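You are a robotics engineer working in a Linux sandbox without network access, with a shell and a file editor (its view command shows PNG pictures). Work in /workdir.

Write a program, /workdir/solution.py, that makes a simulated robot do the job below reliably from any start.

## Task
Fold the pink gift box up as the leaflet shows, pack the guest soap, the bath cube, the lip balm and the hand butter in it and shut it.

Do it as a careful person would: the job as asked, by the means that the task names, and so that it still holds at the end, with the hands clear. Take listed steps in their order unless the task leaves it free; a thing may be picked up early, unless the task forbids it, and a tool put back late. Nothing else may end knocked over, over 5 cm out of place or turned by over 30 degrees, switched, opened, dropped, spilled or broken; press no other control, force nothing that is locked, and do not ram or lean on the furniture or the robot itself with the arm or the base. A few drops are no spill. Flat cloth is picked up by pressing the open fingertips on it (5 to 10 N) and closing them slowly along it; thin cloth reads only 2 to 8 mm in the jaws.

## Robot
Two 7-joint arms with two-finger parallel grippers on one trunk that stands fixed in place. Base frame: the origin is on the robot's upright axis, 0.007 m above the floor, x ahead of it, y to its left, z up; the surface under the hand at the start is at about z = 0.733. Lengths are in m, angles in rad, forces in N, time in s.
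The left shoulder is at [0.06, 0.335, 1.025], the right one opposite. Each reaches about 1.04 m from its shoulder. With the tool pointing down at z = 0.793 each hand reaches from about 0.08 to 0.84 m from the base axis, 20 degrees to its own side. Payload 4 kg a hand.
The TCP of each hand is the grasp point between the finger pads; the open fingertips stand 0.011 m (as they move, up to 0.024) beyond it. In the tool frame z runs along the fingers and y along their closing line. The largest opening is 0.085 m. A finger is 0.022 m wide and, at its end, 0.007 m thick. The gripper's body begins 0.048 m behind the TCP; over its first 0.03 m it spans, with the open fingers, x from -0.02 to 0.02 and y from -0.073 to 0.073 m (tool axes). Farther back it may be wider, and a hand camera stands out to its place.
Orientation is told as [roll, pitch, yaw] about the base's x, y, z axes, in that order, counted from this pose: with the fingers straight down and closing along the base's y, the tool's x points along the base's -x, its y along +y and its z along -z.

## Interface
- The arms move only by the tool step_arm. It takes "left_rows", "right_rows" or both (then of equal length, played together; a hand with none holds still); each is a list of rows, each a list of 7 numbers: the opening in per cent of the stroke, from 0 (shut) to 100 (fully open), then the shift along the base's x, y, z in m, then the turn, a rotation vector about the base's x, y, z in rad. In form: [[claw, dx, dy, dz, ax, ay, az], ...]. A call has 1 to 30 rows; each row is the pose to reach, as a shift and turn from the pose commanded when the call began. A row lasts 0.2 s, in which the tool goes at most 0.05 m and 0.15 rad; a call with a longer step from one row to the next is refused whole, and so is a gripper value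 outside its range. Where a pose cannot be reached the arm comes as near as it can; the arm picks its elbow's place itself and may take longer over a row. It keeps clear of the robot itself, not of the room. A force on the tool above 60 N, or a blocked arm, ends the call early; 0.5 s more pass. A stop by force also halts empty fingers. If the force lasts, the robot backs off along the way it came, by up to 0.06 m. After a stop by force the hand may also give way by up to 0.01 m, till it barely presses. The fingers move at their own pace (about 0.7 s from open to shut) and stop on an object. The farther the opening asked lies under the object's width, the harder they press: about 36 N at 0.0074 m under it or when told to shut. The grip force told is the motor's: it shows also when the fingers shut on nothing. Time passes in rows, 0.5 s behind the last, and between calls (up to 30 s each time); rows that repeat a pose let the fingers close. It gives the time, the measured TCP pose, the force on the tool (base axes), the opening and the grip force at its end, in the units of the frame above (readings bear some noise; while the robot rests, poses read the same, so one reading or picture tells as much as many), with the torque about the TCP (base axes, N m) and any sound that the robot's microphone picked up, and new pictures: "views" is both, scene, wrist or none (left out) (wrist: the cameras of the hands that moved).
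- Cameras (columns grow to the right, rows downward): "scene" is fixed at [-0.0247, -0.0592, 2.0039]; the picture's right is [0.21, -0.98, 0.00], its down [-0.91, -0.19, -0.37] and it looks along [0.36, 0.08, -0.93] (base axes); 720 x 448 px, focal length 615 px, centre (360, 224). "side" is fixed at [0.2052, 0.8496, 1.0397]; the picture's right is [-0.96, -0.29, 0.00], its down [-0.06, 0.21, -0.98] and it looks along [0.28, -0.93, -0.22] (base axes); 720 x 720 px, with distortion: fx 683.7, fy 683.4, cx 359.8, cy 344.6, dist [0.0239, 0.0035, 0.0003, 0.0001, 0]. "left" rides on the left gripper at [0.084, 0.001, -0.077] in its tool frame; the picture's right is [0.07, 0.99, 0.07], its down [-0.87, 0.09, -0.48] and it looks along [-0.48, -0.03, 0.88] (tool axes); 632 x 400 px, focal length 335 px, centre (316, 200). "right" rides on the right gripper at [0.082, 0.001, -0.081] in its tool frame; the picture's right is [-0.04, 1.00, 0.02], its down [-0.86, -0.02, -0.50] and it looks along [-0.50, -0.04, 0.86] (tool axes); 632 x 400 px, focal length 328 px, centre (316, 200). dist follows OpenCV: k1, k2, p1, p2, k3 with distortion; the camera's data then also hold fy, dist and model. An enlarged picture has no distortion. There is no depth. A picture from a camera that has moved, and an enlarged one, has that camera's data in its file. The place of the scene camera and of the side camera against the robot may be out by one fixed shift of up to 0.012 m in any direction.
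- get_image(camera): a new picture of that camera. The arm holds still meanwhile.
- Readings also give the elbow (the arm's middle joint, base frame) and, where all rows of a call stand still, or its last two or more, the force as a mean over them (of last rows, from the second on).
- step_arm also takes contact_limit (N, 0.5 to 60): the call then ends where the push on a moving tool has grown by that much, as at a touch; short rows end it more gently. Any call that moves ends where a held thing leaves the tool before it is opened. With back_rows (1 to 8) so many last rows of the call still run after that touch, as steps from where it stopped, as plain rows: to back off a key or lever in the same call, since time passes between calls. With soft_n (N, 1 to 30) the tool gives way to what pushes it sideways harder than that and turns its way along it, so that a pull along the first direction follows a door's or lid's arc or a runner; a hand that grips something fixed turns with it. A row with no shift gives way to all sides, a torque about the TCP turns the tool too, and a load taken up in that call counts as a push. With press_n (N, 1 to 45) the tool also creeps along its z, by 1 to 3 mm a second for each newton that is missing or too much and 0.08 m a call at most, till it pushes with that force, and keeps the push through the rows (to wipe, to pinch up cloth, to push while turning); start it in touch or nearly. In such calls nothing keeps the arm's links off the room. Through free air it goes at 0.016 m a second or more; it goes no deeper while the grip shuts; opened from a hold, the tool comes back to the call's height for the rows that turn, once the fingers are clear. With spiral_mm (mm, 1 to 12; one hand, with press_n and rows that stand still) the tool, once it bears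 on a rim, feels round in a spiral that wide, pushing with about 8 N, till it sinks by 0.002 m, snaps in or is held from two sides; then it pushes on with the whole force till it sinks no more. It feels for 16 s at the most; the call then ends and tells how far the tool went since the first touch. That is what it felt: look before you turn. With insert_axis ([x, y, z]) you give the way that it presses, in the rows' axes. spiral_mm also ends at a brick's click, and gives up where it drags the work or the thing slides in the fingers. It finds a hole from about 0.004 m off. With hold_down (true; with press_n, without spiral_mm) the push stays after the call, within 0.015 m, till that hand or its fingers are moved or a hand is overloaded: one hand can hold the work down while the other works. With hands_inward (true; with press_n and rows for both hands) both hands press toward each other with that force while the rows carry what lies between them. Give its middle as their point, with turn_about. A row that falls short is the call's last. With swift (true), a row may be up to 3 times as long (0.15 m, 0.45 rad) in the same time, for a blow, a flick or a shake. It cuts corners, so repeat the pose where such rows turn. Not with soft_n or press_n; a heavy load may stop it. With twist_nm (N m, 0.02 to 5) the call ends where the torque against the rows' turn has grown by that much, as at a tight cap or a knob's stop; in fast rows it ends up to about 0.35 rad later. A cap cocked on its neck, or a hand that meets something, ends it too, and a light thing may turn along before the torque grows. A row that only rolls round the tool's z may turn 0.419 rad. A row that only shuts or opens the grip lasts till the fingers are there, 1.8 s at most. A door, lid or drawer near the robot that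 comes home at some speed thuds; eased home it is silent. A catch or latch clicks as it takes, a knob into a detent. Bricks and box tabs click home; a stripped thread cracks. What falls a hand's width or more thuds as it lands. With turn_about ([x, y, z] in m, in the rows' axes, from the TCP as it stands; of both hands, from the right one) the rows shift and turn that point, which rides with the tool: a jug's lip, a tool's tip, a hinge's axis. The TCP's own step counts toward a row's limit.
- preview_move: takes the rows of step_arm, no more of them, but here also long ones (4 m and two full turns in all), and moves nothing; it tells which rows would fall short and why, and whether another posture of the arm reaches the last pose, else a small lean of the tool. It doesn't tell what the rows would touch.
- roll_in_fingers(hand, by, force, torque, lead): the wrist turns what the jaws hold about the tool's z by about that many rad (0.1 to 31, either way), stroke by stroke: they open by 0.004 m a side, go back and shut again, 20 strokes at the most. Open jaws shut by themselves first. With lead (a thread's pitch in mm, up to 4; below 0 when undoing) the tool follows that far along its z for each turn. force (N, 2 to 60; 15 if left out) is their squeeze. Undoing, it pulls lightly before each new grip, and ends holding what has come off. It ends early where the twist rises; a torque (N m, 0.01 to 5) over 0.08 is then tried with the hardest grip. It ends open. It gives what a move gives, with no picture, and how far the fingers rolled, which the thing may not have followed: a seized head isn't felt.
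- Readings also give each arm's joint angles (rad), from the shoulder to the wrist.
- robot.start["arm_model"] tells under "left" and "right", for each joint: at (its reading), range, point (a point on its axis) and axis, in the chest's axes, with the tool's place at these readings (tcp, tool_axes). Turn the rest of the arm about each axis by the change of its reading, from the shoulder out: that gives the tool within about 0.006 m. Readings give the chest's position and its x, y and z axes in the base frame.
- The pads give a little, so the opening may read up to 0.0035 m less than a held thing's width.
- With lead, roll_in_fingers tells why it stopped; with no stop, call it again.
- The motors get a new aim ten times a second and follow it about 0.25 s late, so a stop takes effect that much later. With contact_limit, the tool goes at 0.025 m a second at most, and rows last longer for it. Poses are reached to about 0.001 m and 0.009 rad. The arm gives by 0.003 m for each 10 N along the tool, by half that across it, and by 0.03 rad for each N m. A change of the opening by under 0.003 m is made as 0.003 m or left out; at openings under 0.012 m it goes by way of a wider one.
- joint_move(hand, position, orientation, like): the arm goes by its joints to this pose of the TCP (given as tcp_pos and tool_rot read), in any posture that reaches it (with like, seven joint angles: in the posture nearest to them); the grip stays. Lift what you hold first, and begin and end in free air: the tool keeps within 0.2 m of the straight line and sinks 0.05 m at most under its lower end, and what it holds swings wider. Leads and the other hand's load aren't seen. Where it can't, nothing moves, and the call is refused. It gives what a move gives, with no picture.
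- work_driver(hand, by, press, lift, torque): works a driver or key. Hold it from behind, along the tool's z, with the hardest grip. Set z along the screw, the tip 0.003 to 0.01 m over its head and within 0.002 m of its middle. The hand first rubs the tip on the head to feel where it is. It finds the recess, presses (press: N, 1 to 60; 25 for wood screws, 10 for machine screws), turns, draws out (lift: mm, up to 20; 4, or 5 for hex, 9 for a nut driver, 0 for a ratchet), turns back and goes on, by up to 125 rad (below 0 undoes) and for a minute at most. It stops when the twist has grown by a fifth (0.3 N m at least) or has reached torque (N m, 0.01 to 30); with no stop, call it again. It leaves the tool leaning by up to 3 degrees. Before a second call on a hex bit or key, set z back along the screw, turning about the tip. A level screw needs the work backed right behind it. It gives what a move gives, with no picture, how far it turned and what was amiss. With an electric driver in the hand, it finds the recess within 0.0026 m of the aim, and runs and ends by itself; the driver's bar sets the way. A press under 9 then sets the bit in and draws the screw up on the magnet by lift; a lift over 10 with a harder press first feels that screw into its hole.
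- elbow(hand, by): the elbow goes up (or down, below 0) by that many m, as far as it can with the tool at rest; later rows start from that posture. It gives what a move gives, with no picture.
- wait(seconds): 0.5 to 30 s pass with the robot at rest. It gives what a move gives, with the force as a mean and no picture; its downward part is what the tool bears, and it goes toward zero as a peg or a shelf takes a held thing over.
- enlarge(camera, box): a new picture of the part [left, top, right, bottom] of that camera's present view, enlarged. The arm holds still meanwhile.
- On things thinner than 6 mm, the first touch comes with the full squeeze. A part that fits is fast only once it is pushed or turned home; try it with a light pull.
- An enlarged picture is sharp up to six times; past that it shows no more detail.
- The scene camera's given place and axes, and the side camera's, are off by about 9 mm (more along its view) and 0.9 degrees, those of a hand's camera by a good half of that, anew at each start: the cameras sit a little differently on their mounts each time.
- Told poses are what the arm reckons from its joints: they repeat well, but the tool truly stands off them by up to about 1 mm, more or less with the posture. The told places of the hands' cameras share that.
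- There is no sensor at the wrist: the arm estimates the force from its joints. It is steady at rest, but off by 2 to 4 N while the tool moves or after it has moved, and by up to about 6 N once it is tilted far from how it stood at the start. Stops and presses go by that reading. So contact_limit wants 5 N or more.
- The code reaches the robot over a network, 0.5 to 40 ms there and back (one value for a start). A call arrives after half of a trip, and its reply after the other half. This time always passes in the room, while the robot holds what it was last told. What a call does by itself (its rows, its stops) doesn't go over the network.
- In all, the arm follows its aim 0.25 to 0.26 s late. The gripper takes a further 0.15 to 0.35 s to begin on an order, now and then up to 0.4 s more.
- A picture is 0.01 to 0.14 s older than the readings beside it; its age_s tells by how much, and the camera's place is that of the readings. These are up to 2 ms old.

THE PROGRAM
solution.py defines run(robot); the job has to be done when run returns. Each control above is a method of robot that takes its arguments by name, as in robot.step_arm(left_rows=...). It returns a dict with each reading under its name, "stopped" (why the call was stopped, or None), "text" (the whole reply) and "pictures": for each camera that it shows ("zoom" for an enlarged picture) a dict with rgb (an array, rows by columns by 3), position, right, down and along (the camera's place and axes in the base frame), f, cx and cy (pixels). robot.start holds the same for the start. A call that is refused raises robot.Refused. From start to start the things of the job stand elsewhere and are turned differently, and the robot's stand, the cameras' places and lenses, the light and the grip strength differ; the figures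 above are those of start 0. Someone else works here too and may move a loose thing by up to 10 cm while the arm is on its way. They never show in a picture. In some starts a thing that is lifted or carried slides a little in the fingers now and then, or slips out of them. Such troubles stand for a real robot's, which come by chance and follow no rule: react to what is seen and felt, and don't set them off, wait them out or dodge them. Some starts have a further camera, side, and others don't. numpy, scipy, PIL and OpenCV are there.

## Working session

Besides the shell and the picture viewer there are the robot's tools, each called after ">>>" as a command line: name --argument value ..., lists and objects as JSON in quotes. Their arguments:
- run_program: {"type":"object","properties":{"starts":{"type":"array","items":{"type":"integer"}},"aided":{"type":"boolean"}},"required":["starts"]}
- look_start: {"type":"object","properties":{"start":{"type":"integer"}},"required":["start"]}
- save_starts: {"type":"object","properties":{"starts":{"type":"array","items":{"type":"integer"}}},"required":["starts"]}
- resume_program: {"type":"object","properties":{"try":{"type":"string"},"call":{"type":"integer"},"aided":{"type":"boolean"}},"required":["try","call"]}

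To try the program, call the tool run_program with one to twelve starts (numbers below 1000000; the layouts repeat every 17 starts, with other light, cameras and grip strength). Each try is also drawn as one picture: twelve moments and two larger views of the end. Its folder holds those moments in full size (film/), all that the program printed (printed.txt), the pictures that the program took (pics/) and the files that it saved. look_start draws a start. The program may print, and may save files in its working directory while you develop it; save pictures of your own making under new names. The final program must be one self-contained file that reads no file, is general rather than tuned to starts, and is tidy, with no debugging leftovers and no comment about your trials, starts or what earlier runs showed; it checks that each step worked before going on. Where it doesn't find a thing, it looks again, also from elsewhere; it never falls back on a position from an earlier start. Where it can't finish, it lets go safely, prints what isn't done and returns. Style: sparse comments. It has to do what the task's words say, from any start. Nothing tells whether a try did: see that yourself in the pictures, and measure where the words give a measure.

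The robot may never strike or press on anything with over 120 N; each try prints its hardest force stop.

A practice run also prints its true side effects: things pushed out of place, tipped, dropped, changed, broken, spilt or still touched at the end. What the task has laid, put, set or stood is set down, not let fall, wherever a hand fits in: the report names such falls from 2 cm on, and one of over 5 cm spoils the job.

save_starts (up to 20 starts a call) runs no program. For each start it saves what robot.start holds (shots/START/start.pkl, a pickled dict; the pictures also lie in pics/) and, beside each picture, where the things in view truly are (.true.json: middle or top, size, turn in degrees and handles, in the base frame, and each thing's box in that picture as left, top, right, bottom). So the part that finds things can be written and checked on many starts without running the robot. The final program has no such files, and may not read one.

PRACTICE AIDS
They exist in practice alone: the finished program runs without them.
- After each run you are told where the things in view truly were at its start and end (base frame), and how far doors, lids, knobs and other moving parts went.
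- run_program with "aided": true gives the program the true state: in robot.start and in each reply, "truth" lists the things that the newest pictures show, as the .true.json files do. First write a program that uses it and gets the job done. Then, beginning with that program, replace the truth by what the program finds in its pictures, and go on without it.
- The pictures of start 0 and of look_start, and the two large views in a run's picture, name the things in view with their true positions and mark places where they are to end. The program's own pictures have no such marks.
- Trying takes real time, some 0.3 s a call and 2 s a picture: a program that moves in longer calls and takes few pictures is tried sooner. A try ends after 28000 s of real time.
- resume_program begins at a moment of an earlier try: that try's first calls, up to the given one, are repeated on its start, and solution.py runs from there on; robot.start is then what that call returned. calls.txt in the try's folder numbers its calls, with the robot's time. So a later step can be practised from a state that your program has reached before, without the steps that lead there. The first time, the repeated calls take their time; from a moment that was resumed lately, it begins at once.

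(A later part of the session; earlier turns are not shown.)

```bash
cd /workdir; python3 -c "
import json,glob,pickle
for s in range(20):
    T={}
    for f in glob.glob(f'shots/{s}/pics/*.true.json'):
        for t in json.load(open(f))['things']: T[t['name']]=t
    b=T['pink gift box']
    d=pickle.load(open(f'shots/{s}/start.pkl','rb'))
    tr=T.get('gift tray',{})
    print(s,b['centre'],b['size'],b.get('yaw'),'tray',tr.get('centre'),tr.get('yaw'),tr.get('size'),len(d['pictures']), d['left_tcp_pos'], d['right_tcp_pos'], d['left_tool_rot'])
    print('    ',[(T[n]['centre'][:2],T[n].get('size'),T[n].get('yaw')) for n in ['guest soap','bath cube','lip balm','hand butter'] if n in T], T.get('pink gift box inside',{}).get('size'))
"; cat shots/12/pics/000_scene.true.json | python3 -c "
import json,sys
for t in json.load(sys.stdin)['things']: print(t)"
```

```text
0 [0.401, 0.168, 0.735] [0.181, 0.108, 0.003] -143.0 tray [0.395, -0.156, 0.739] -90.0 [0.142, 0.193, 0.012] 4 [0.4433, 0.1223, 1.0602] [0.5065, -0.1969, 1.0438] [0.0, 0.0, 0.0]
     [([0.443, -0.129], [0.054, 0.035, 0.019], 4.0), ([0.348, -0.189], [0.032, 0.032, 0.024], -96.0), ([0.353, -0.122], [0.034, 0.034, 0.019], -90.0), ([0.437, -0.191], [0.036, 0.036, 0.022], -90.0)] [0.137, 0.081]
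1 [0.464, 0.179, 0.736] [0.181, 0.108, 0.003] -106.0 tray None None None 4 [0.495, 0.2246, 1.0038] [0.4209, -0.1865, 1.0927] [0.0, -0.002, 0.0]
     [([0.473, -0.147], [0.053, 0.034, 0.021], -16.0), ([0.357, -0.168], [0.036, 0.036, 0.023], -116.0), ([0.384, -0.109], [0.034, 0.034, 0.019], -110.0), ([0.447, -0.203], [0.04, 0.04, 0.022], -110.0)] [0.137, 0.081]
2 [0.387, 0.213, 0.742] [0.181, 0.108, 0.003] -94.0 tray None None None 4 [0.5117, 0.1822, 1.0077] [0.4784, -0.2581, 1.0427] [0.0, 0.002, 0.002]
     [([0.431, -0.135], [0.056, 0.036, 0.022], 8.0), ([0.343, -0.202], [0.032, 0.032, 0.022], 123.0), ([0.336, -0.135], [0.033, 0.033, 0.017], -86.0), ([0.441, -0.213], [0.035, 0.035, 0.02], -3.0)] [0.137, 0.081]
3 [0.373, 0.164, 0.744] [0.181, 0.108, 0.003] -39.0 tray [0.34, -0.206, 0.749] -102.0 [0.155, 0.213, 0.012] 4 [0.4538, 0.0762, 1.0539] [0.4799, -0.2547, 1.0427] [0.0, 0.0, 0.002]
     [([0.397, -0.187], [0.055, 0.035, 0.019], -8.0), ([0.281, -0.23], [0.032, 0.032, 0.023], -108.0), ([0.302, -0.16], [0.039, 0.039, 0.018], -102.0), ([0.378, -0.253], [0.036, 0.036, 0.021], -102.0)] [0.137, 0.081]
4 [0.412, 0.23, 0.741] [0.181, 0.108, 0.003] -106.0 tray [0.436, -0.121, 0.745] -70.0 [0.151, 0.196, 0.011] 4 [0.481, 0.2526, 1.0183] [0.5174, -0.1646, 1.0013] [0.0, -0.002, 0.002]
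     [([0.471, -0.077], [0.053, 0.034, 0.019], 24.0), ([0.381, -0.171], [0.032, 0.032, 0.021], -55.0), ([0.384, -0.102], [0.039, 0.039, 0.019], -70.0), ([0.49, -0.141], [0.036, 0.036, 0.021], -70.0)] [0.137, 0.081]
5 [0.489, 0.091, 0.741] [0.181, 0.108, 0.003] -42.0 tray [0.428, -0.3, 0.745] -85.0 [0.152, 0.21, 0.012] 4 [0.4546, 0.0703, 1.0763] [0.4844, -0.3999, 1.0599] [0.0, 0.0, 0.002]
     [([0.477, -0.267], [0.061, 0.039, 0.019], 9.0), ([0.376, -0.353], [0.032, 0.032, 0.021], -150.0), ([0.379, -0.269], [0.034, 0.034, 0.019], -85.0), ([0.492, -0.328], [0.038, 0.038, 0.023], 161.0)] [0.137, 0.081]
6 [0.412, 0.363, 0.749] [0.181, 0.108, 0.003] -58.0 tray None None None 4 [0.5249, 0.3872, 1.0321] [0.3739, -0.0305, 1.0869] [0.0, 0.0, -0.002]
     [([0.44, -0.006], [0.053, 0.034, 0.019], 6.0), ([0.345, -0.067], [0.033, 0.033, 0.023], -94.0), ([0.347, -0.004], [0.035, 0.035, 0.018], -88.0), ([0.437, -0.066], [0.036, 0.036, 0.022], -88.0)] [0.137, 0.081]
7 [0.441, 0.19, 0.735] [0.181, 0.108, 0.003] -94.0 tray [0.434, -0.153, 0.74] -86.0 [0.139, 0.197, 0.013] 4 [0.5028, 0.207, 1.028] [0.4891, -0.2361, 1.0247] [-0.002, -0.002, 0.0]
     [([0.48, -0.123], [0.054, 0.035, 0.019], 8.0), ([0.388, -0.188], [0.035, 0.035, 0.022], -92.0), ([0.388, -0.123], [0.039, 0.039, 0.018], -86.0), ([0.479, -0.184], [0.041, 0.041, 0.022], -86.0)] [0.137, 0.081]
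8 [0.416, 0.238, 0.751] [0.181, 0.108, 0.003] -68.0 tray [0.465, -0.093, 0.755] -87.0 [0.147, 0.195, 0.012] 4 [0.4087, 0.2097, 1.1009] [0.4455, -0.1144, 1.0439] [-0.004, 0.003, 0.004]
     [([0.511, -0.062], [0.06, 0.038, 0.019], 7.0), ([0.419, -0.13], [0.033, 0.033, 0.024], -93.0), ([0.42, -0.061], [0.033, 0.033, 0.017], -87.0), ([0.51, -0.127], [0.039, 0.039, 0.021], -87.0)] [0.137, 0.081]
9 [0.396, 0.293, 0.744] [0.181, 0.108, 0.003] -102.0 tray [0.372, -0.071, 0.749] -96.0 [0.145, 0.194, 0.012] 4 [0.4636, 0.2834, 1.0332] [0.4566, -0.0536, 1.0074] [0.0, 0.0, -0.002]
     [([0.421, -0.048], [0.052, 0.033, 0.019], -2.0), ([0.321, -0.1], [0.033, 0.033, 0.023], -102.0), ([0.333, -0.033], [0.034, 0.034, 0.017], -96.0), ([0.41, -0.111], [0.035, 0.035, 0.022], -96.0)] [0.137, 0.081]
10 [0.375, 0.281, 0.738] [0.181, 0.108, 0.003] -109.0 tray [0.412, -0.054, 0.743] -76.0 [0.151, 0.206, 0.011] 4 [0.5334, 0.3265, 0.9887] [0.5241, -0.1435, 1.0182] [0.0, 0.0, 0.0]
     [([0.453, -0.014], [0.052, 0.034, 0.02], 18.0), ([0.371, -0.101], [0.036, 0.036, 0.023], -82.0), ([0.359, -0.03], [0.037, 0.037, 0.017], -76.0), ([0.464, -0.08], [0.041, 0.041, 0.02], -76.0)] [0.137, 0.081]
11 [0.363, 0.053, 0.746] [0.181, 0.108, 0.003] -114.0 tray [0.375, -0.277, 0.75] -80.0 [0.146, 0.198, 0.012] 4 [0.3758, -0.008, 1.0089] [0.4922, -0.3876, 1.0036] [-0.001, -0.002, -0.002]
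     [([0.418, -0.242], [0.059, 0.038, 0.019], 14.0), ([0.334, -0.319], [0.037, 0.037, 0.024], -86.0), ([0.327, -0.251], [0.038, 0.038, 0.017], -80.0), ([0.424, -0.306], [0.037, 0.037, 0.02], -80.0)] [0.137, 0.081]
12 [0.413, 0.28, 0.743] [0.181, 0.108, 0.003] -69.0 tray [0.46, -0.07, 0.748] -82.0 [0.148, 0.203, 0.012] 4 [0.5165, 0.3561, 1.0486] [0.5153, -0.172, 0.9971] [0.002, 0.0, 0.002]
     [([0.505, -0.035], [0.053, 0.034, 0.022], 12.0), ([0.416, -0.112], [0.032, 0.032, 0.022], -88.0), ([0.411, -0.042], [0.035, 0.035, 0.018], -82.0), ([0.509, -0.1], [0.037, 0.037, 0.022], -82.0)] [0.137, 0.081]
13 [0.422, 0.133, 0.746] [0.181, 0.108, 0.003] -91.0 tray None None None 4 [0.4311, 0.1601, 1.0615] [0.4551, -0.2966, 1.0889] [0.0, 0.0, 0.0]
     [([0.498, -0.161], [0.055, 0.035, 0.019], 14.0), ([0.424, -0.238], [0.034, 0.034, 0.021], 98.0), ([0.403, -0.172], [0.034, 0.034, 0.017], -80.0), ([0.504, -0.222], [0.041, 0.041, 0.021], -80.0)] [0.137, 0.081]
14 [0.316, 0.218, 0.748] [0.181, 0.108, 0.003] -101.0 tray [0.367, -0.16, 0.753] -110.0 [0.141, 0.214, 0.012] 4 [0.4797, 0.256, 1.0106] [0.4894, -0.2373, 1.0014] [-0.002, -0.002, 0.0]
     [([0.425, -0.152], [0.053, 0.034, 0.018], -16.0), ([0.307, -0.173], [0.034, 0.034, 0.021], -116.0), ([0.334, -0.113], [0.038, 0.038, 0.019], -110.0), ([0.399, -0.209], [0.039, 0.039, 0.021], -110.0)] [0.137, 0.081]
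15 [0.441, 0.157, 0.751] [0.181, 0.108, 0.003] -76.0 tray [0.418, -0.204, 0.756] -84.0 [0.139, 0.191, 0.012] 4 [0.4424, 0.1246, 1.0647] [0.4525, -0.301, 1.0317] [0.0, 0.0, 0.0]
     [([0.461, -0.172], [0.053, 0.034, 0.02], 10.0), ([0.446, -0.248], [0.035, 0.035, 0.022], -78.0), ([0.373, -0.176], [0.034, 0.034, 0.019], -84.0), ([0.359, -0.238], [0.036, 0.036, 0.022], 82.0)] [0.137, 0.081]
16 [0.409, 0.134, 0.74] [0.181, 0.108, 0.003] -137.0 tray None None None 4 [0.4543, 0.0706, 1.0551] [0.4655, -0.2801, 1.0951] [0.0, 0.0, 0.0]
     [([0.45, -0.234], [0.052, 0.034, 0.019], -4.0), ([0.337, -0.277], [0.033, 0.033, 0.022], -104.0), ([0.351, -0.215], [0.037, 0.037, 0.019], -98.0), ([0.437, -0.292], [0.039, 0.039, 0.022], -98.0)] [0.137, 0.081]
17 [0.401, 0.168, 0.735] [0.181, 0.108, 0.003] -143.0 tray [0.395, -0.156, 0.739] -90.0 [0.142, 0.193, 0.012] 4 [0.4883, 0.2372, 1.0475] [0.4793, -0.256, 1.0134] [0.0, 0.0, 0.0]
     [([0.443, -0.129], [0.054, 0.035, 0.019], 4.0), ([0.348, -0.189], [0.032, 0.032, 0.024], -96.0), ([0.353, -0.122], [0.034, 0.034, 0.019], -90.0), ([0.437, -0.191], [0.036, 0.036, 0.022], -90.0)] [0.137, 0.081]
18 [0.464, 0.179, 0.736] [0.181, 0.108, 0.003] -106.0 tray None None None 4 [0.5232, 0.147, 1.0115] [0.4807, -0.2542, 1.0325] [0.0, 0.0, 0.0]
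     [([0.473, -0.147], [0.053, 0.034, 0.021], -16.0), ([0.357, -0.168], [0.036, 0.036, 0.023], -116.0), ([0.384, -0.109], [0.034, 0.034, 0.019], -110.0), ([0.447, -0.203], [0.04, 0.04, 0.022], -110.0)] [0.137, 0.081]
19 [0.387, 0.213, 0.742] [0.181, 0.108, 0.003] -94.0 tray [0.383, -0.168, 0.747] -86.0 [0.153, 0.203, 0.012] 4 [0.5157, 0.1723, 0.9943] [0.4743, -0.266, 1.0107] [0.0, 0.0, 0.0]
     [([0.431, -0.135], [0.056, 0.036, 0.022], 8.0), ([0.343, -0.202], [0.032, 0.032, 0.022], 123.0), ([0.336, -0.135], [0.033, 0.033, 0.017], -86.0), ([0.441, -0.213], [0.035, 0.035, 0.02], -3.0)] [0.137, 0.081]
{'name': 'pink gift box', 'centre': [0.413, 0.28, 0.743], 'size': [0.181, 0.108, 0.003], 'yaw': -69.0, 'tilt': 0, 'foot_top_z': [0.741, 0.744], 'box': [274, 160, 357, 222]}
{'name': 'guest soap', 'centre': [0.505, -0.035, 0.756], 'size': [0.053, 0.034, 0.022], 'yaw': 12.0, 'tilt': 0, 'foot_top_z': [0.746, 0.767], 'box': [428, 226, 451, 253]}
{'name': 'pink gift box inside', 'top': [0.416, 0.281, 0.744], 'size': [0.137, 0.081], 'yaw': -69.0}
{'name': 'bath cube', 'centre': [0.416, -0.112, 0.757], 'size': [0.032, 0.032, 0.022], 'yaw': -88.0, 'tilt': 0, 'foot_top_z': [0.746, 0.768], 'box': [432, 279, 452, 298]}
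{'name': 'lip balm', 'centre': [0.411, -0.042, 0.755], 'size': [0.035, 0.035, 0.018], 'yaw': -82.0, 'tilt': 0, 'foot_top_z': [0.746, 0.764], 'box': [410, 264, 425, 279]}
{'name': 'hand butter', 'centre': [0.509, -0.1, 0.757], 'size': [0.037, 0.037, 0.022], 'yaw': -82.0, 'tilt': 0, 'foot_top_z': [0.746, 0.768], 'box': [454, 247, 471, 263]}
{'name': 'gift tray', 'centre': [0.46, -0.07, 0.748], 'size': [0.148, 0.203, 0.012], 'yaw': -82.0, 'tilt': 0, 'foot_top_z': [0.741, 0.754], 'box': [392, 214, 485, 315]}
{'name': 'pink gift box lid', 'centre': [0.567, 0.338, 0.743], 'moves': 'turns', 'axis': [0.35, -0.94, 0.0], 'pivot': [0.517, 0.319, 0.743], 'now': -0.0, 'shut_open': [90.0, 0.0], 'box': [302, 106, 374, 160]}
{'name': 'pink gift box back wall', 'centre': [0.49, 0.309, 0.743], 'moves': 'turns', 'axis': [0.35, -0.94, 0.0], 'pivot': [0.463, 0.299, 0.743], 'now': -0.0, 'shut_open': [90.0, 0.0], 'box': [291, 140, 364, 181]}
{'name': 'pink gift box left lid wing', 'centre': [0.532, 0.432, 0.743], 'handles': [[0.535, 0.454, 0.743]], 'moves': 'turns', 'axis': [0.94, 0.35, 0.0], 'pivot': [0.537, 0.411, 0.743], 'now': 0.0, 'shut_open': [90.0, 0.0], 'box': [291, 109, 315, 140]}
{'name': 'pink gift box left back ear', 'centre': [0.45, 0.412, 0.743], 'handles': [[0.44, 0.428, 0.743]], 'moves': 'turns', 'axis': [0.94, 0.35, 0.0], 'pivot': [0.46, 0.391, 0.743], 'now': 0.0, 'shut_open': [90.0, 0.0], 'box': [274, 139, 299, 159]}
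{'name': 'pink gift box tuck flap', 'centre': [0.639, 0.365, 0.743], 'handles': [[0.656, 0.371, 0.743]], 'moves': 'turns', 'axis': [0.35, -0.94, 0.0], 'pivot': [0.615, 0.356, 0.743], 'now': -0.0, 'shut_open': [90.0, 0.0], 'box': [318, 92, 376, 124]}
{'name': 'pink gift box right lid wing', 'centre': [0.603, 0.244, 0.743], 'handles': [[0.62, 0.229, 0.743]], 'moves': 'turns', 'axis': [-0.94, -0.35, 0.0], 'pivot': [0.593, 0.263, 0.743], 'now': 0.0, 'shut_open': [90.0, 0.0], 'box': [361, 127, 388, 160]}
{'name': 'pink gift box left outer wall', 'centre': [0.37, 0.392, 0.743], 'moves': 'turns', 'axis': [0.94, 0.35, 0.0], 'pivot': [0.381, 0.365, 0.743], 'now': -0.0, 'shut_open': [90.0, 0.0], 'box': [252, 152, 290, 198]}
{'name': 'pink gift box right back ear', 'centre': [0.528, 0.204, 0.743], 'handles': [[0.531, 0.186, 0.743]], 'moves': 'turns', 'axis': [-0.94, -0.35, 0.0], 'pivot': [0.522, 0.227, 0.743], 'now': 0.0, 'shut_open': [90.0, 0.0], 'box': [356, 162, 380, 186]}
{'name': 'pink gift box left wall top', 'centre': [0.359, 0.422, 0.743], 'moves': 'turns', 'axis': [0.94, 0.35, 0.0], 'pivot': [0.36, 0.419, 0.743], 'now': 0.0, 'shut_open': [90.0, 0.0], 'box': [251, 153, 268, 190]}
```

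```bash
cd /workdir; cat > solution.py <<'EOF'
import numpy as np, pickle
def run(robot):
    s=robot.start
    print(s.keys())
    print(s.get('truth'))
    def mv(l,r,views='none'):
        n=int(max(np.linalg.norm(l[:3]),np.linalg.norm(r[:3]),np.linalg.norm(l[3:])/3,np.linalg.norm(r[3:])/3)/0.04)+1
        return robot.step_arm(left_rows=[[100]+list(np.array(l)*(i+1)/n) for i in range(n)],right_rows=[[100]+list(np.array(r)*(i+1)/n) for i in range(n)],views=views)
    r=mv([-0.15,0.5,0.05,0,0,0],[-0.1,-0.2,0,0,0,0],'both')
    print(r['text'])
    print(r.keys())
    for b in ([110,120,260,260],[110,230,260,380],[110,240,200,320],[110,300,200,380],[110,180,200,260],[110,120,200,210],[270,200,470,410]):
        r=robot.enlarge(camera='scene',box=b)
        print(r['text'],r.keys(), {k:v for k,v in r['pictures']['zoom'].items() if k!='rgb'}, r['pictures']['zoom']['rgb'].shape)
    print(r.get('truth'))
    print([a for a in dir(robot) if not a.startswith('_')])
EOF
```

```text
(no output)
```

>>> run_program --starts '[16]' --aided true

```text
start 16: the program ran to its end; ended at 6 s after 8 calls; force stops 0; side effects: none; picture: runs/002_start16/film.png
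truly, at the start (base frame, m): pink gift box middle [0.409, 0.134, 0.74], turned -137.0 degrees; guest soap middle [0.45, -0.234, 0.752], turned -4.0 degrees; pink gift box inside top [0.411, 0.131, 0.741], turned -137.0 degrees; bath cube middle [0.337, -0.277, 0.754], turned -104.0 degrees; lip balm middle [0.351, -0.215, 0.752], turned -98.0 degrees; hand butter middle [0.437, -0.292, 0.754], turned -98.0 degrees; pink gift box back wall middle [0.465, 0.073, 0.74], turned to -0.0 degrees (shut 90.0, open 0.0); pink gift box lid middle [0.521, 0.014, 0.74], turned to -0.0 degrees (shut 90.0, open 0.0); pink gift box right back ear middle [0.383, -0.001, 0.74], turned to 0.0 degrees (shut 90.0, open 0.0); pink gift box left back ear middle [0.546, 0.15, 0.74], turned to 0.0 degrees (shut 90.0, open 0.0); pink gift box right lid wing middle [0.448, -0.055, 0.74], turned to 0.0 degrees (shut 90.0, open 0.0); pink gift box right outer wall middle [0.321, 0.052, 0.74], turned to -0.0 degrees (shut 90.0, open 0.0); pink gift box left lid wing middle [0.595, 0.082, 0.74], turned to 0.0 degrees (shut 90.0, open 0.0); pink gift box left outer wall middle [0.496, 0.216, 0.74], turned to -0.0 degrees (shut 90.0, open 0.0); pink gift box front wall middle [0.352, 0.195, 0.74], turned to 0.0 degrees (shut 90.0, open 0.0); pink gift box right wall top middle [0.297, 0.03, 0.74], turned to 0.0 degrees (shut 90.0, open 0.0)
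truly, at the end (base frame, m): pink gift box middle [0.409, 0.134, 0.74], turned -137.0 degrees; guest soap middle [0.45, -0.234, 0.752], turned -4.0 degrees; pink gift box inside top [0.411, 0.131, 0.741], turned -137.0 degrees; bath cube middle [0.337, -0.277, 0.754], turned -104.0 degrees; lip balm middle [0.351, -0.215, 0.752], turned -98.0 degrees; hand butter middle [0.437, -0.292, 0.754], turned -98.0 degrees; gift tray middle [0.394, -0.253, 0.745], turned -98.0 degrees
truly, parts that move: pink gift box back wall turns from 90 (shut) to 0 (open) degrees: -0 at the start, -0 to -0 on the way, -0 at the end; pink gift box lid turns from 90 (shut) to 0 (open) degrees: -0 at the start, -0 to -0 on the way, -0 at the end; pink gift box right back ear turns from 90 (shut) to 0 (open) degrees: 0 at the start, 0 to 0 on the way, 0 at the end; pink gift box left back ear turns from 90 (shut) to 0 (open) degrees: 0 at the start, 0 to 0 on the way, 0 at the end; pink gift box right lid wing turns from 90 (shut) to 0 (open) degrees: 0 at the start, 0 to 0 on the way, 0 at the end; pink gift box right outer wall turns from 90 (shut) to 0 (open) degrees: -0 at the start, -0 to -0 on the way, -0 at the end; pink gift box left lid wing turns from 90 (shut) to 0 (open) degrees: 0 at the start, 0 to 0 on the way, 0 at the end; pink gift box left outer wall turns from 90 (shut) to 0 (open) degrees: -0 at the start, -0 to -0 on the way, -0 at the end
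pped', 'text', '5.60 times; it has an f, cx and cy of its own', 'truth', 'pictures']) {'position': array([0.486, 0.127, 1.755]), 'right': array([-0.973 ,  0.2307,  0.    ]), 'down': array([ 0.2261,  0.9537, -0.1985]), 'along': array([-0.0458, -0.1932, -0.9801]), 'f': 2543.7, 'cx': 1508.0, 'cy': -425.6, 'age_s': 0.035} (448, 720, 3)
5.60 times; it has an f, cx and cy of its own dict_keys(['stopped', 'text', '5.60 times; it has an f, cx and cy of its own', 'truth', 'pictures']) {'position': array([0.486, 0.127, 1.755]), 'right': array([-0.973 ,  0.2307,  0.    ]), 'down': array([ 0.2261,  0.9537, -0.1985]), 'along': array([-0.0458, -0.1932, -0.9801]), 'f': 2543.7, 'cx': 1508.0, 'cy': 246.4, 'age_s': 0.042} (448, 720, 3)
4.98 times; it has an f, cx and cy of its own dict_keys(['stopped', 'text', '4.98 times; it has an f, cx and cy of its own', 'truth', 'pictures']) {'position': array([0.486, 0.127, 1.755]), 'right': array([-0.973 ,  0.2307,  0.    ]), 'down': array([ 0.2261,  0.9537, -0.1985]), 'along': array([-0.0458, -0.1932, -0.9801]), 'f': 2261.1, 'cx': 1380.4, 'cy': 517.7, 'age_s': 0.038} (448, 720, 3)
2.13 times; it has an f, cx and cy of its own dict_keys(['stopped', 'text', '2.13 times; it has an f, cx and cy of its own', 'truth', 'pictures']) {'position': array([0.486, 0.127, 1.755]), 'right': array([-0.973 ,  0.2307,  0.    ]), 'down': array([ 0.2261,  0.9537, -0.1985]), 'along': array([-0.0458, -0.1932, -0.9801]), 'f': 969.0, 'cx': 338.7, 'cy': 51.2, 'age_s': 0.035} (448, 720, 3)
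[{'name': 'pink gift box', 'centre': [0.409, 0.134, 0.74], 'size': [0.181, 0.108, 0.003], 'yaw': -137.0, 'tilt': 0, 'foot_top_z': [0.738, 0.741]}, {'name': 'guest soap', 'centre': [0.45, -0.234, 0.752], 'size': [0.052, 0.034, 0.019], 'yaw': -4.0, 'tilt': 0, 'foot_top_z': [0.743, 0.762]}, {'name': 'pink gift box inside', 'top': [0.411, 0.131, 0.741], 'size': [0.137, 0.081], 'yaw': -137.0}, {'name': 'bath cube', 'centre': [0.337, -0.277, 0.754], 'size': [0.033, 0.033, 0.022], 'yaw': -104.0, 'tilt': 0, 'foot_top_z': [0.743, 0.765]}, {'name': 'lip balm', 'centre': [0.351, -0.215, 0.752], 'size': [0.037, 0.037, 0.019], 'yaw': -98.0, 'tilt': 0, 'foot_top_z': [0.743, 0.762]}, {'name': 'hand butter', 'centre': [0.437, -0.292, 0.754], 'size': [0.039, 0.039, 0.022], 'yaw': -98.0, 'tilt': 0, 'foot_top_z': [0.743, 0.764]}, {'name': 'gift tray', 'centre': [0.394, -0.253, 0.745], 'size': [0.134, 0.218, 0.013], 'yaw': -98.0, 'tilt': 0, 'foot_top_z': [0.738, 0.751]}]
['Refused', 'start']
```

```bash
cd /workdir; ls -R runs/002_start16; cat runs/002_start16/calls.txt; head -c 6000 runs/002_start16/printed.txt | tail -c 3500
```

```text
runs/002_start16:
calls.txt
film
film.png
pics
printed.txt
solution.py

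runs/002_start16/film:
00_0s.png
01_0s.png
02_0s.png
03_6s.png
04_6s.png
05_6s.png
06_6s.png
07_6s.png
08_6s.png
09_6s.png
10_6s.png
11_6s.png

runs/002_start16/pics:
000_left.json
000_left.png
000_right.json
000_right.png
000_scene.json
000_scene.png
000_side.json
000_side.png
001_left.json
001_left.png
001_right.json
001_right.png
001_scene.json
001_scene.png
002_zoom.json
002_zoom.png
003_zoom.json
003_zoom.png
004_zoom.json
004_zoom.png
005_zoom.json
005_zoom.png
006_zoom.json
006_zoom.png
007_zoom.json
007_zoom.png
008_zoom.json
008_zoom.png
1 6.1 s step_arm
2 6.1 s enlarge
3 6.2 s enlarge
4 6.2 s enlarge
5 6.2 s enlarge
6 6.3 s enlarge
7 6.3 s enlarge
8 6.3 s enlarge
': [0.595, 0.082, 0.74], 'handles': [[0.617, 0.088, 0.74]], 'moves': 'turns', 'axis': [0.68, -0.73, 0.0], 'pivot': [0.578, 0.069, 0.74], 'now': 0.0, 'shut_open': [90.0, 0.0]}, {'name': 'pink gift box left outer wall', 'centre': [0.496, 0.216, 0.74], 'moves': 'turns', 'axis': [0.68, -0.73, 0.0], 'pivot': [0.475, 0.196, 0.74], 'now': -0.0, 'shut_open': [90.0, 0.0]}, {'name': 'pink gift box front wall', 'centre': [0.352, 0.195, 0.74], 'moves': 'turns', 'axis': [0.73, 0.68, 0.0], 'pivot': [0.372, 0.174, 0.74], 'now': 0.0, 'shut_open': [90.0, 0.0]}, {'name': 'pink gift box right wall top', 'centre': [0.297, 0.03, 0.74], 'moves': 'turns', 'axis': [-0.68, 0.73, 0.0], 'pivot': [0.3, 0.033, 0.74], 'now': 0.0, 'shut_open': [90.0, 0.0]}]
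t: 6.1
left_tcp_pos: [0.3052, 0.5701, 1.105]
left_tool_rot: [0.0, 0.0, 0.0]
left_wrist_force: [-0.8, -0.1, -0.1]
left_moment: [0.05, -0.08, -0.02]
left_finger_gap: 0.0852
left_gripper_force: 0.0
left_joint angles: [-1.73, 0.742, -1.911, 1.569, 0.714, 1.799, 3.047]
left_elbow: [0.0021, 0.6041, 1.339]
right_tcp_pos: [0.3653, -0.4802, 1.0957]
right_tool_rot: [0.002, 0.0, 0.0]
right_wrist_force: [0.5, 0.0, -0.8]
right_moment: [-0.02, 0.27, 0.06]
right_finger_gap: 0.0852
right_gripper_force: 0.1
right_joint angles: [-1.496, 0.616, -1.782, 1.604, 0.604, 1.665, 2.875]
right_elbow: [0.0649, -0.5681, 1.3719]
left joints allow a turn about the tool's z of: [0.175, -6.283]
right joints allow a turn about the tool's z of: [6.283, -0.524]
chest position: [-0.0001, 0.0, 1.0246]
chest axes: [[1.0, 0.0, 0.0], [0.0, 1.0, 0.0], [0.0, 0.0, 1.0]]
dict_keys(['stopped', 'text', 't', 'left_tcp_pos', 'left_tool_rot', 'left_wrist_force', 'left_moment', 'left_finger_gap', 'left_gripper_force', 'left_joint angles', 'left_elbow', 'right_tcp_pos', 'right_tool_rot', 'right_wrist_force', 'right_moment', 'right_finger_gap', 'right_gripper_force', 'right_joint angles', 'right_elbow', "left joints allow a turn about the tool's z of", "right joints allow a turn about the tool's z of", 'chest position', 'chest axes', 'truth', 'pictures'])
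3.20 times; it has an f, cx and cy of its own dict_keys(['stopped', 'text', '3.20 times; it has an f, cx and cy of its own', 'truth', 'pictures']) {'position': array([0.486, 0.127, 1.755]), 'right': array([-0.973 ,  0.2307,  0.    ]), 'down': array([ 0.2261,  0.9537, -0.1985]), 'along': array([-0.0458, -0.1932, -0.9801]), 'f': 1453.5, 'cx': 920.0, 'cy': 332.8, 'age_s': 0.045} (448, 720, 3)
2.99 times; it has an f, cx and cy of its own dict_keys(['stopped', 'text', '2.99 times; it has an f, cx and cy of its own', 'truth', 'pictures']) {'position': array([0.486, 0.127, 1.755]), 'right': array([-0.973 ,  0.2307,  0.    ]), 'down': array([ 0.2261,  0.9537, -0.1985]), 'along': array([-0.0458, -0.1932, -0.9801]), 'f': 1356.6, 'cx': 882.7, 'cy': -17.9, 'age_s': 0.041} (448, 720, 3)
5.60 times; it has an f, cx and cy of its own dict_keys(['stopped', 'text', '5.60 times; it has an f, cx and cy of its own', 'truth', 'pictures']) {'position': array([0.486, 0.127, 1.755]), 'right': array([-0.973 ,  0.2307,  0.    ]), 'down': array([ 0.2261,  0.9537, -0.1985]), 'along': array([-0.0458, -0.1932, -0.9801]), 'f': 2543.7, 'cx': 1508.0, 'cy': -89.6, 'age_s': 0.038} (448, 720, 3)
5.60 times; it has an f, cx and cy of its own dict_keys(['stopped', 'text', '5.60 times; it has an f, cx and cy of its own', 'truth', 'pictures']) {'position': array([0.486, 0.127, 1.755]), 'right': array([-0.973 ,  0.2307,  0.    ]), 'down': array([ 0.2261,
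```

View /workdir/runs/002_start16/film.png

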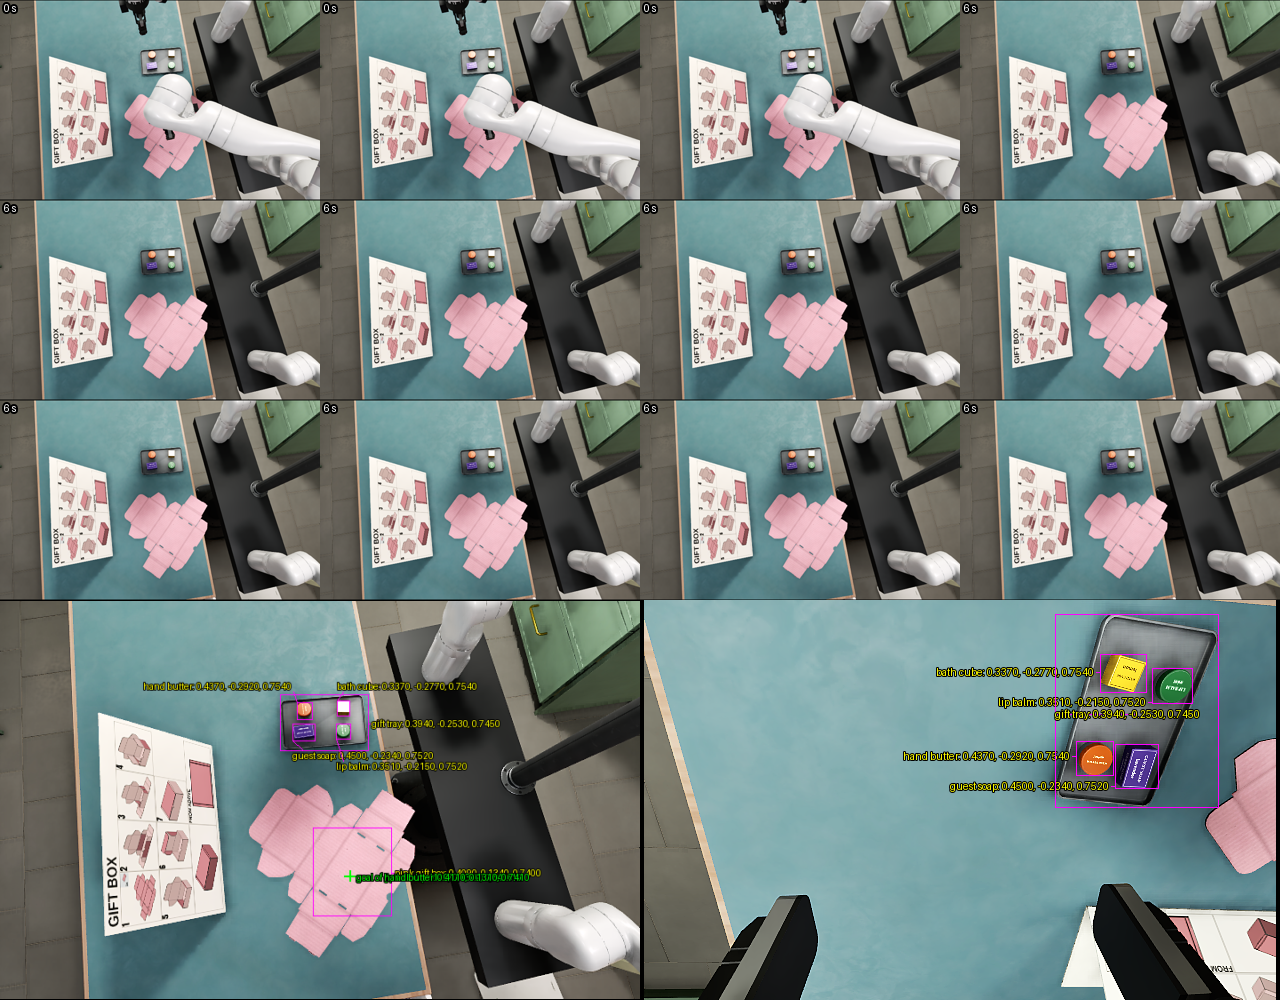

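```bash
cd /workdir; python3 -c "
from PIL import Image
p='runs/002_start16/pics/'
W=Image.new('RGB',(448*4,720))
for i,n in enumerate([5,4,6,7]):
    W.paste(Image.open(p+f'00{n}_zoom.png').rotate(-90,expand=True),(448*i,0))
W.save('/tmp/a.png')
"
mkdir -p dev; cat > dev/util.py <<'EOF'
import json, numpy as np, cv2
from PIL import Image
def load(path):
    d=json.load(open(path.replace('.png','.json')))
    d={k:(np.array(v) if isinstance(v,list) else v) for k,v in d.items()}
    d['rgb']=np.array(Image.open(path).convert('RGB'))
    return d
def proj(c,P):
    d=np.asarray(P)-c['position']
    z=d@c['along']; x=d@c['right']/z; y=d@c['down']/z
    if 'dist' in c:
        k1,k2,p1,p2,k3=c['dist']; r2=x*x+y*y; g=1+k1*r2+k2*r2**2+k3*r2**3
        x,y=x*g+2*p1*x*y+p2*(r2+2*x*x),y*g+p1*(r2+2*y*y)+2*p2*x*y
    return np.stack([c['cx']+c['f']*x,c['cy']+c.get('fy',c['f'])*y],-1)
def rect(c,o,ex,ey,xr,yr,res):
    xs=np.arange(xr[0],xr[1],res); ys=np.arange(yr[1],yr[0],-res)
    X,Y=np.meshgrid(xs,ys)
    P=np.array(o)+X[...,None]*ex+Y[...,None]*ey
    uv=proj(c,P).astype(np.float32)-0.5
    return cv2.remap(c['rgb'],uv[...,0],uv[...,1],cv2.INTER_CUBIC)
EOF
python3 -c "
import sys; sys.path.insert(0,'dev')
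from util import *
c=load('runs/002_start16/pics/008_zoom.png')
a=np.radians(-137); ex=np.array([np.cos(a),np.sin(a),0]); ey=np.array([-np.sin(a),np.cos(a),0])
im=rect(c,[.409,.134,.741],ex,ey,(-.25,.25),(-.15,.30),.0004)
Image.fromarray(im).save('/tmp/b.png')
"
```

```text
(no output)
```

View /tmp/a.png

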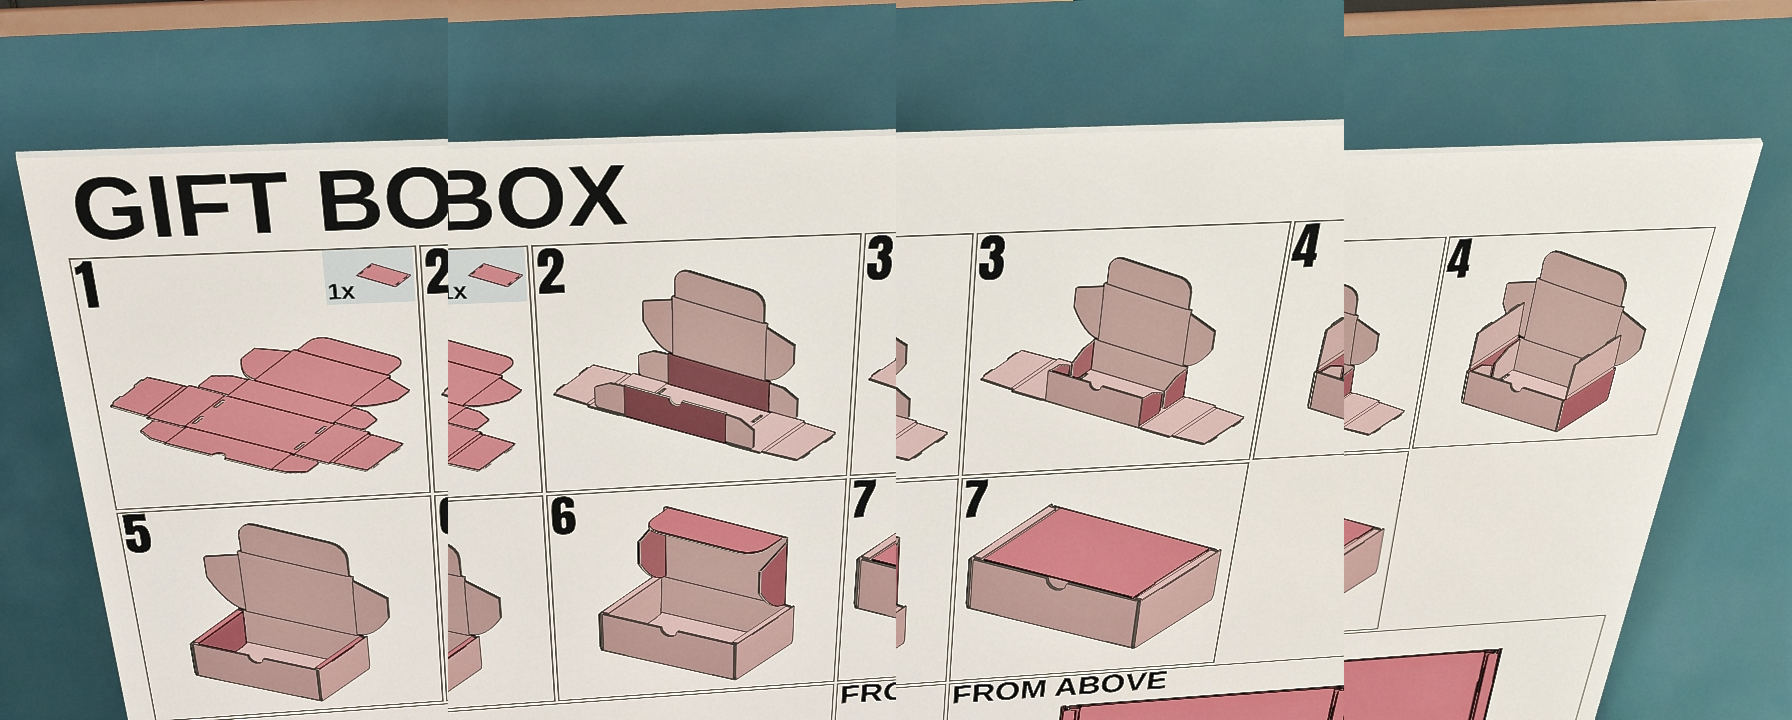

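View /tmp/b.png

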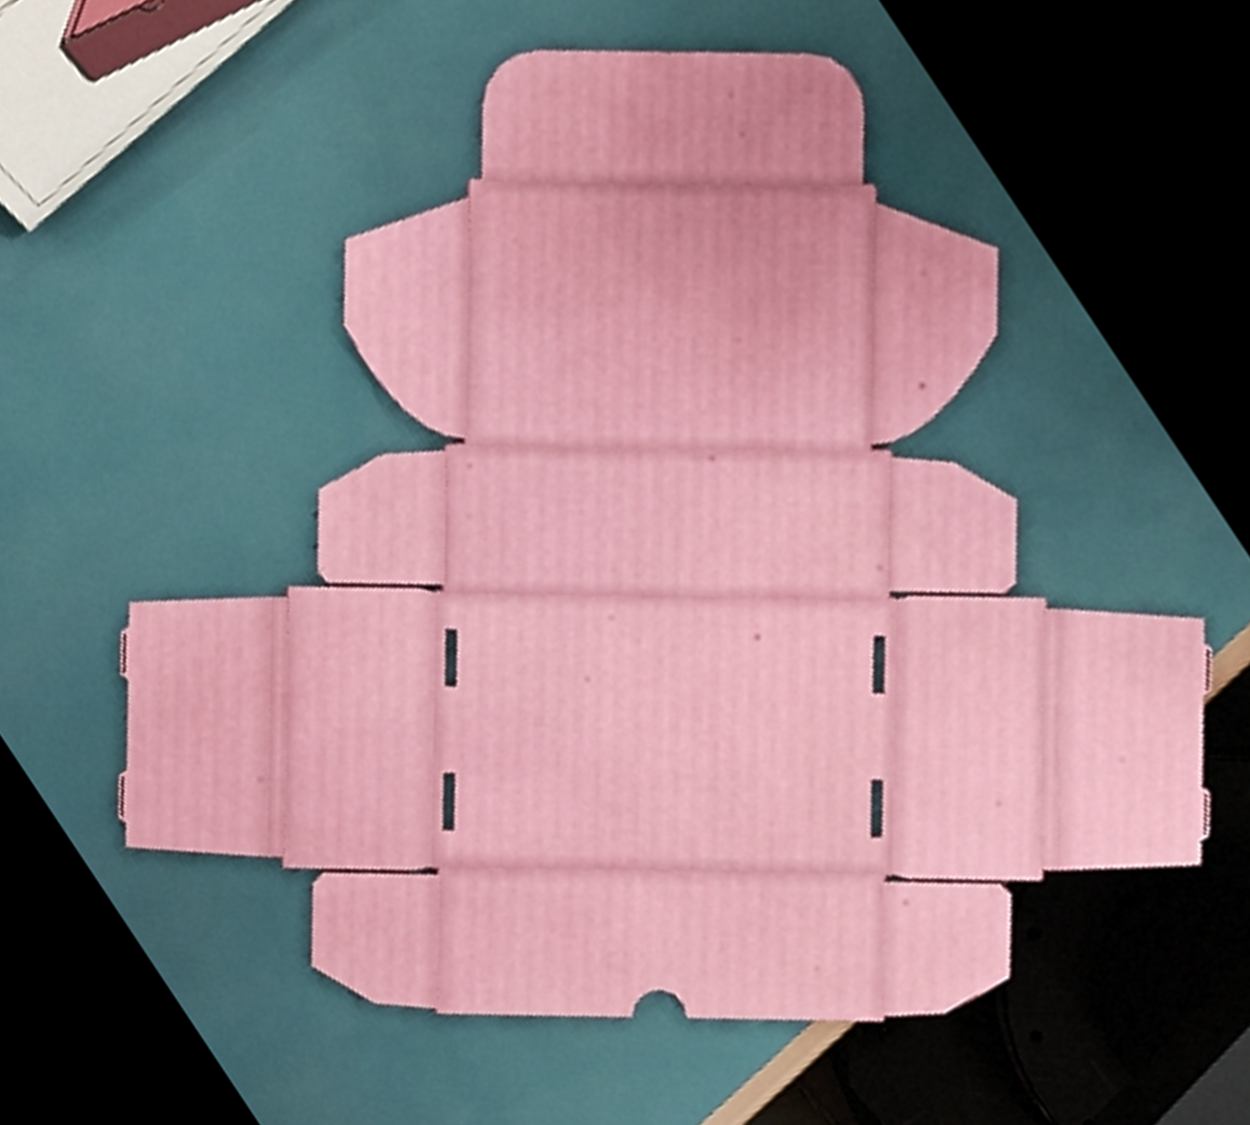

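```bash
cd /workdir; python3 -c "
from PIL import Image
W=Image.new('RGB',(360*6,360*3))
for i in range(18):
    im=Image.open(f'shots/{i}/pics/000_side.png'); print(im.size, Image.open(f'shots/{i}/pics/000_left.png').size,end=';'); im.thumbnail((360,360))
    W.paste(im,(360*(i%6),360*(i//6)))
W.save(f'/tmp/m0.png')
"
python3 -c "
import json,glob,pickle,numpy as np,collections
acc=collections.defaultdict(list)
for s in range(17):
    T={}
    for f in glob.glob(f'shots/{s}/pics/*.true.json'):
        for t in json.load(open(f))['things']: T[t['name']]=t
    b=T['pink gift box']; c=np.array(b['centre'])
    far=T.get('pink gift box tuck flap',T.get('pink gift box lid'))
    ey=np.array(far['centre'])-c; ey/=np.linalg.norm(ey); ex=np.cross(ey,[0,0,1])
    for n,t in T.items():
        if 'pivot' in t:
            p=np.array(t['pivot'])-c; q=np.array(t['centre'])-c
            acc[n].append([p@ex,p@ey,q@ex,q@ey,*t['shut_open']])
    d=pickle.load(open(f'shots/{s}/start.pkl','rb'))
    print(s,b['foot_top_z'],d['pictures']['scene']['position'],d['pictures']['scene']['f'],d['pictures']['side']['position'])
np.set_printoptions(precision=4,suppress=True)
for n,v in acc.items(): print(n,len(v),np.mean(v,0))
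"
```

```text
(720, 720) (632, 400);(720, 720) (632, 400);(720, 720) (632, 400);(720, 720) (632, 400);(720, 720) (632, 400);(720, 720) (632, 400);(720, 720) (632, 400);(720, 720) (632, 400);(720, 720) (632, 400);(720, 720) (632, 400);(720, 720) (632, 400);(720, 720) (632, 400);(720, 720) (632, 400);(720, 720) (632, 400);(720, 720) (632, 400);(720, 720) (632, 400);(720, 720) (632, 400);(720, 720) (632, 400);0 [0.733, 0.736] [-0.0247 -0.0592  2.0039] 615.4 [0.2052 0.8496 1.0397]
1 [0.735, 0.738] [0.1728 0.0121 1.7214] 432.8 [-3.0000e-04 -9.6090e-01  1.3009e+00]
2 [0.741, 0.744] [ 0.2323 -0.0138  2.1053] 615.4 [ 0.0863 -0.6585  1.2021]Traceback (most recent call last):
  File "<string>", line 10, in <module>
    ey=np.array(far['centre'])-c; ey/=np.linalg.norm(ey); ex=np.cross(ey,[0,0,1])
                ~~~^^^^^^^^^^
TypeError: 'NoneType' object is not subscriptable
```

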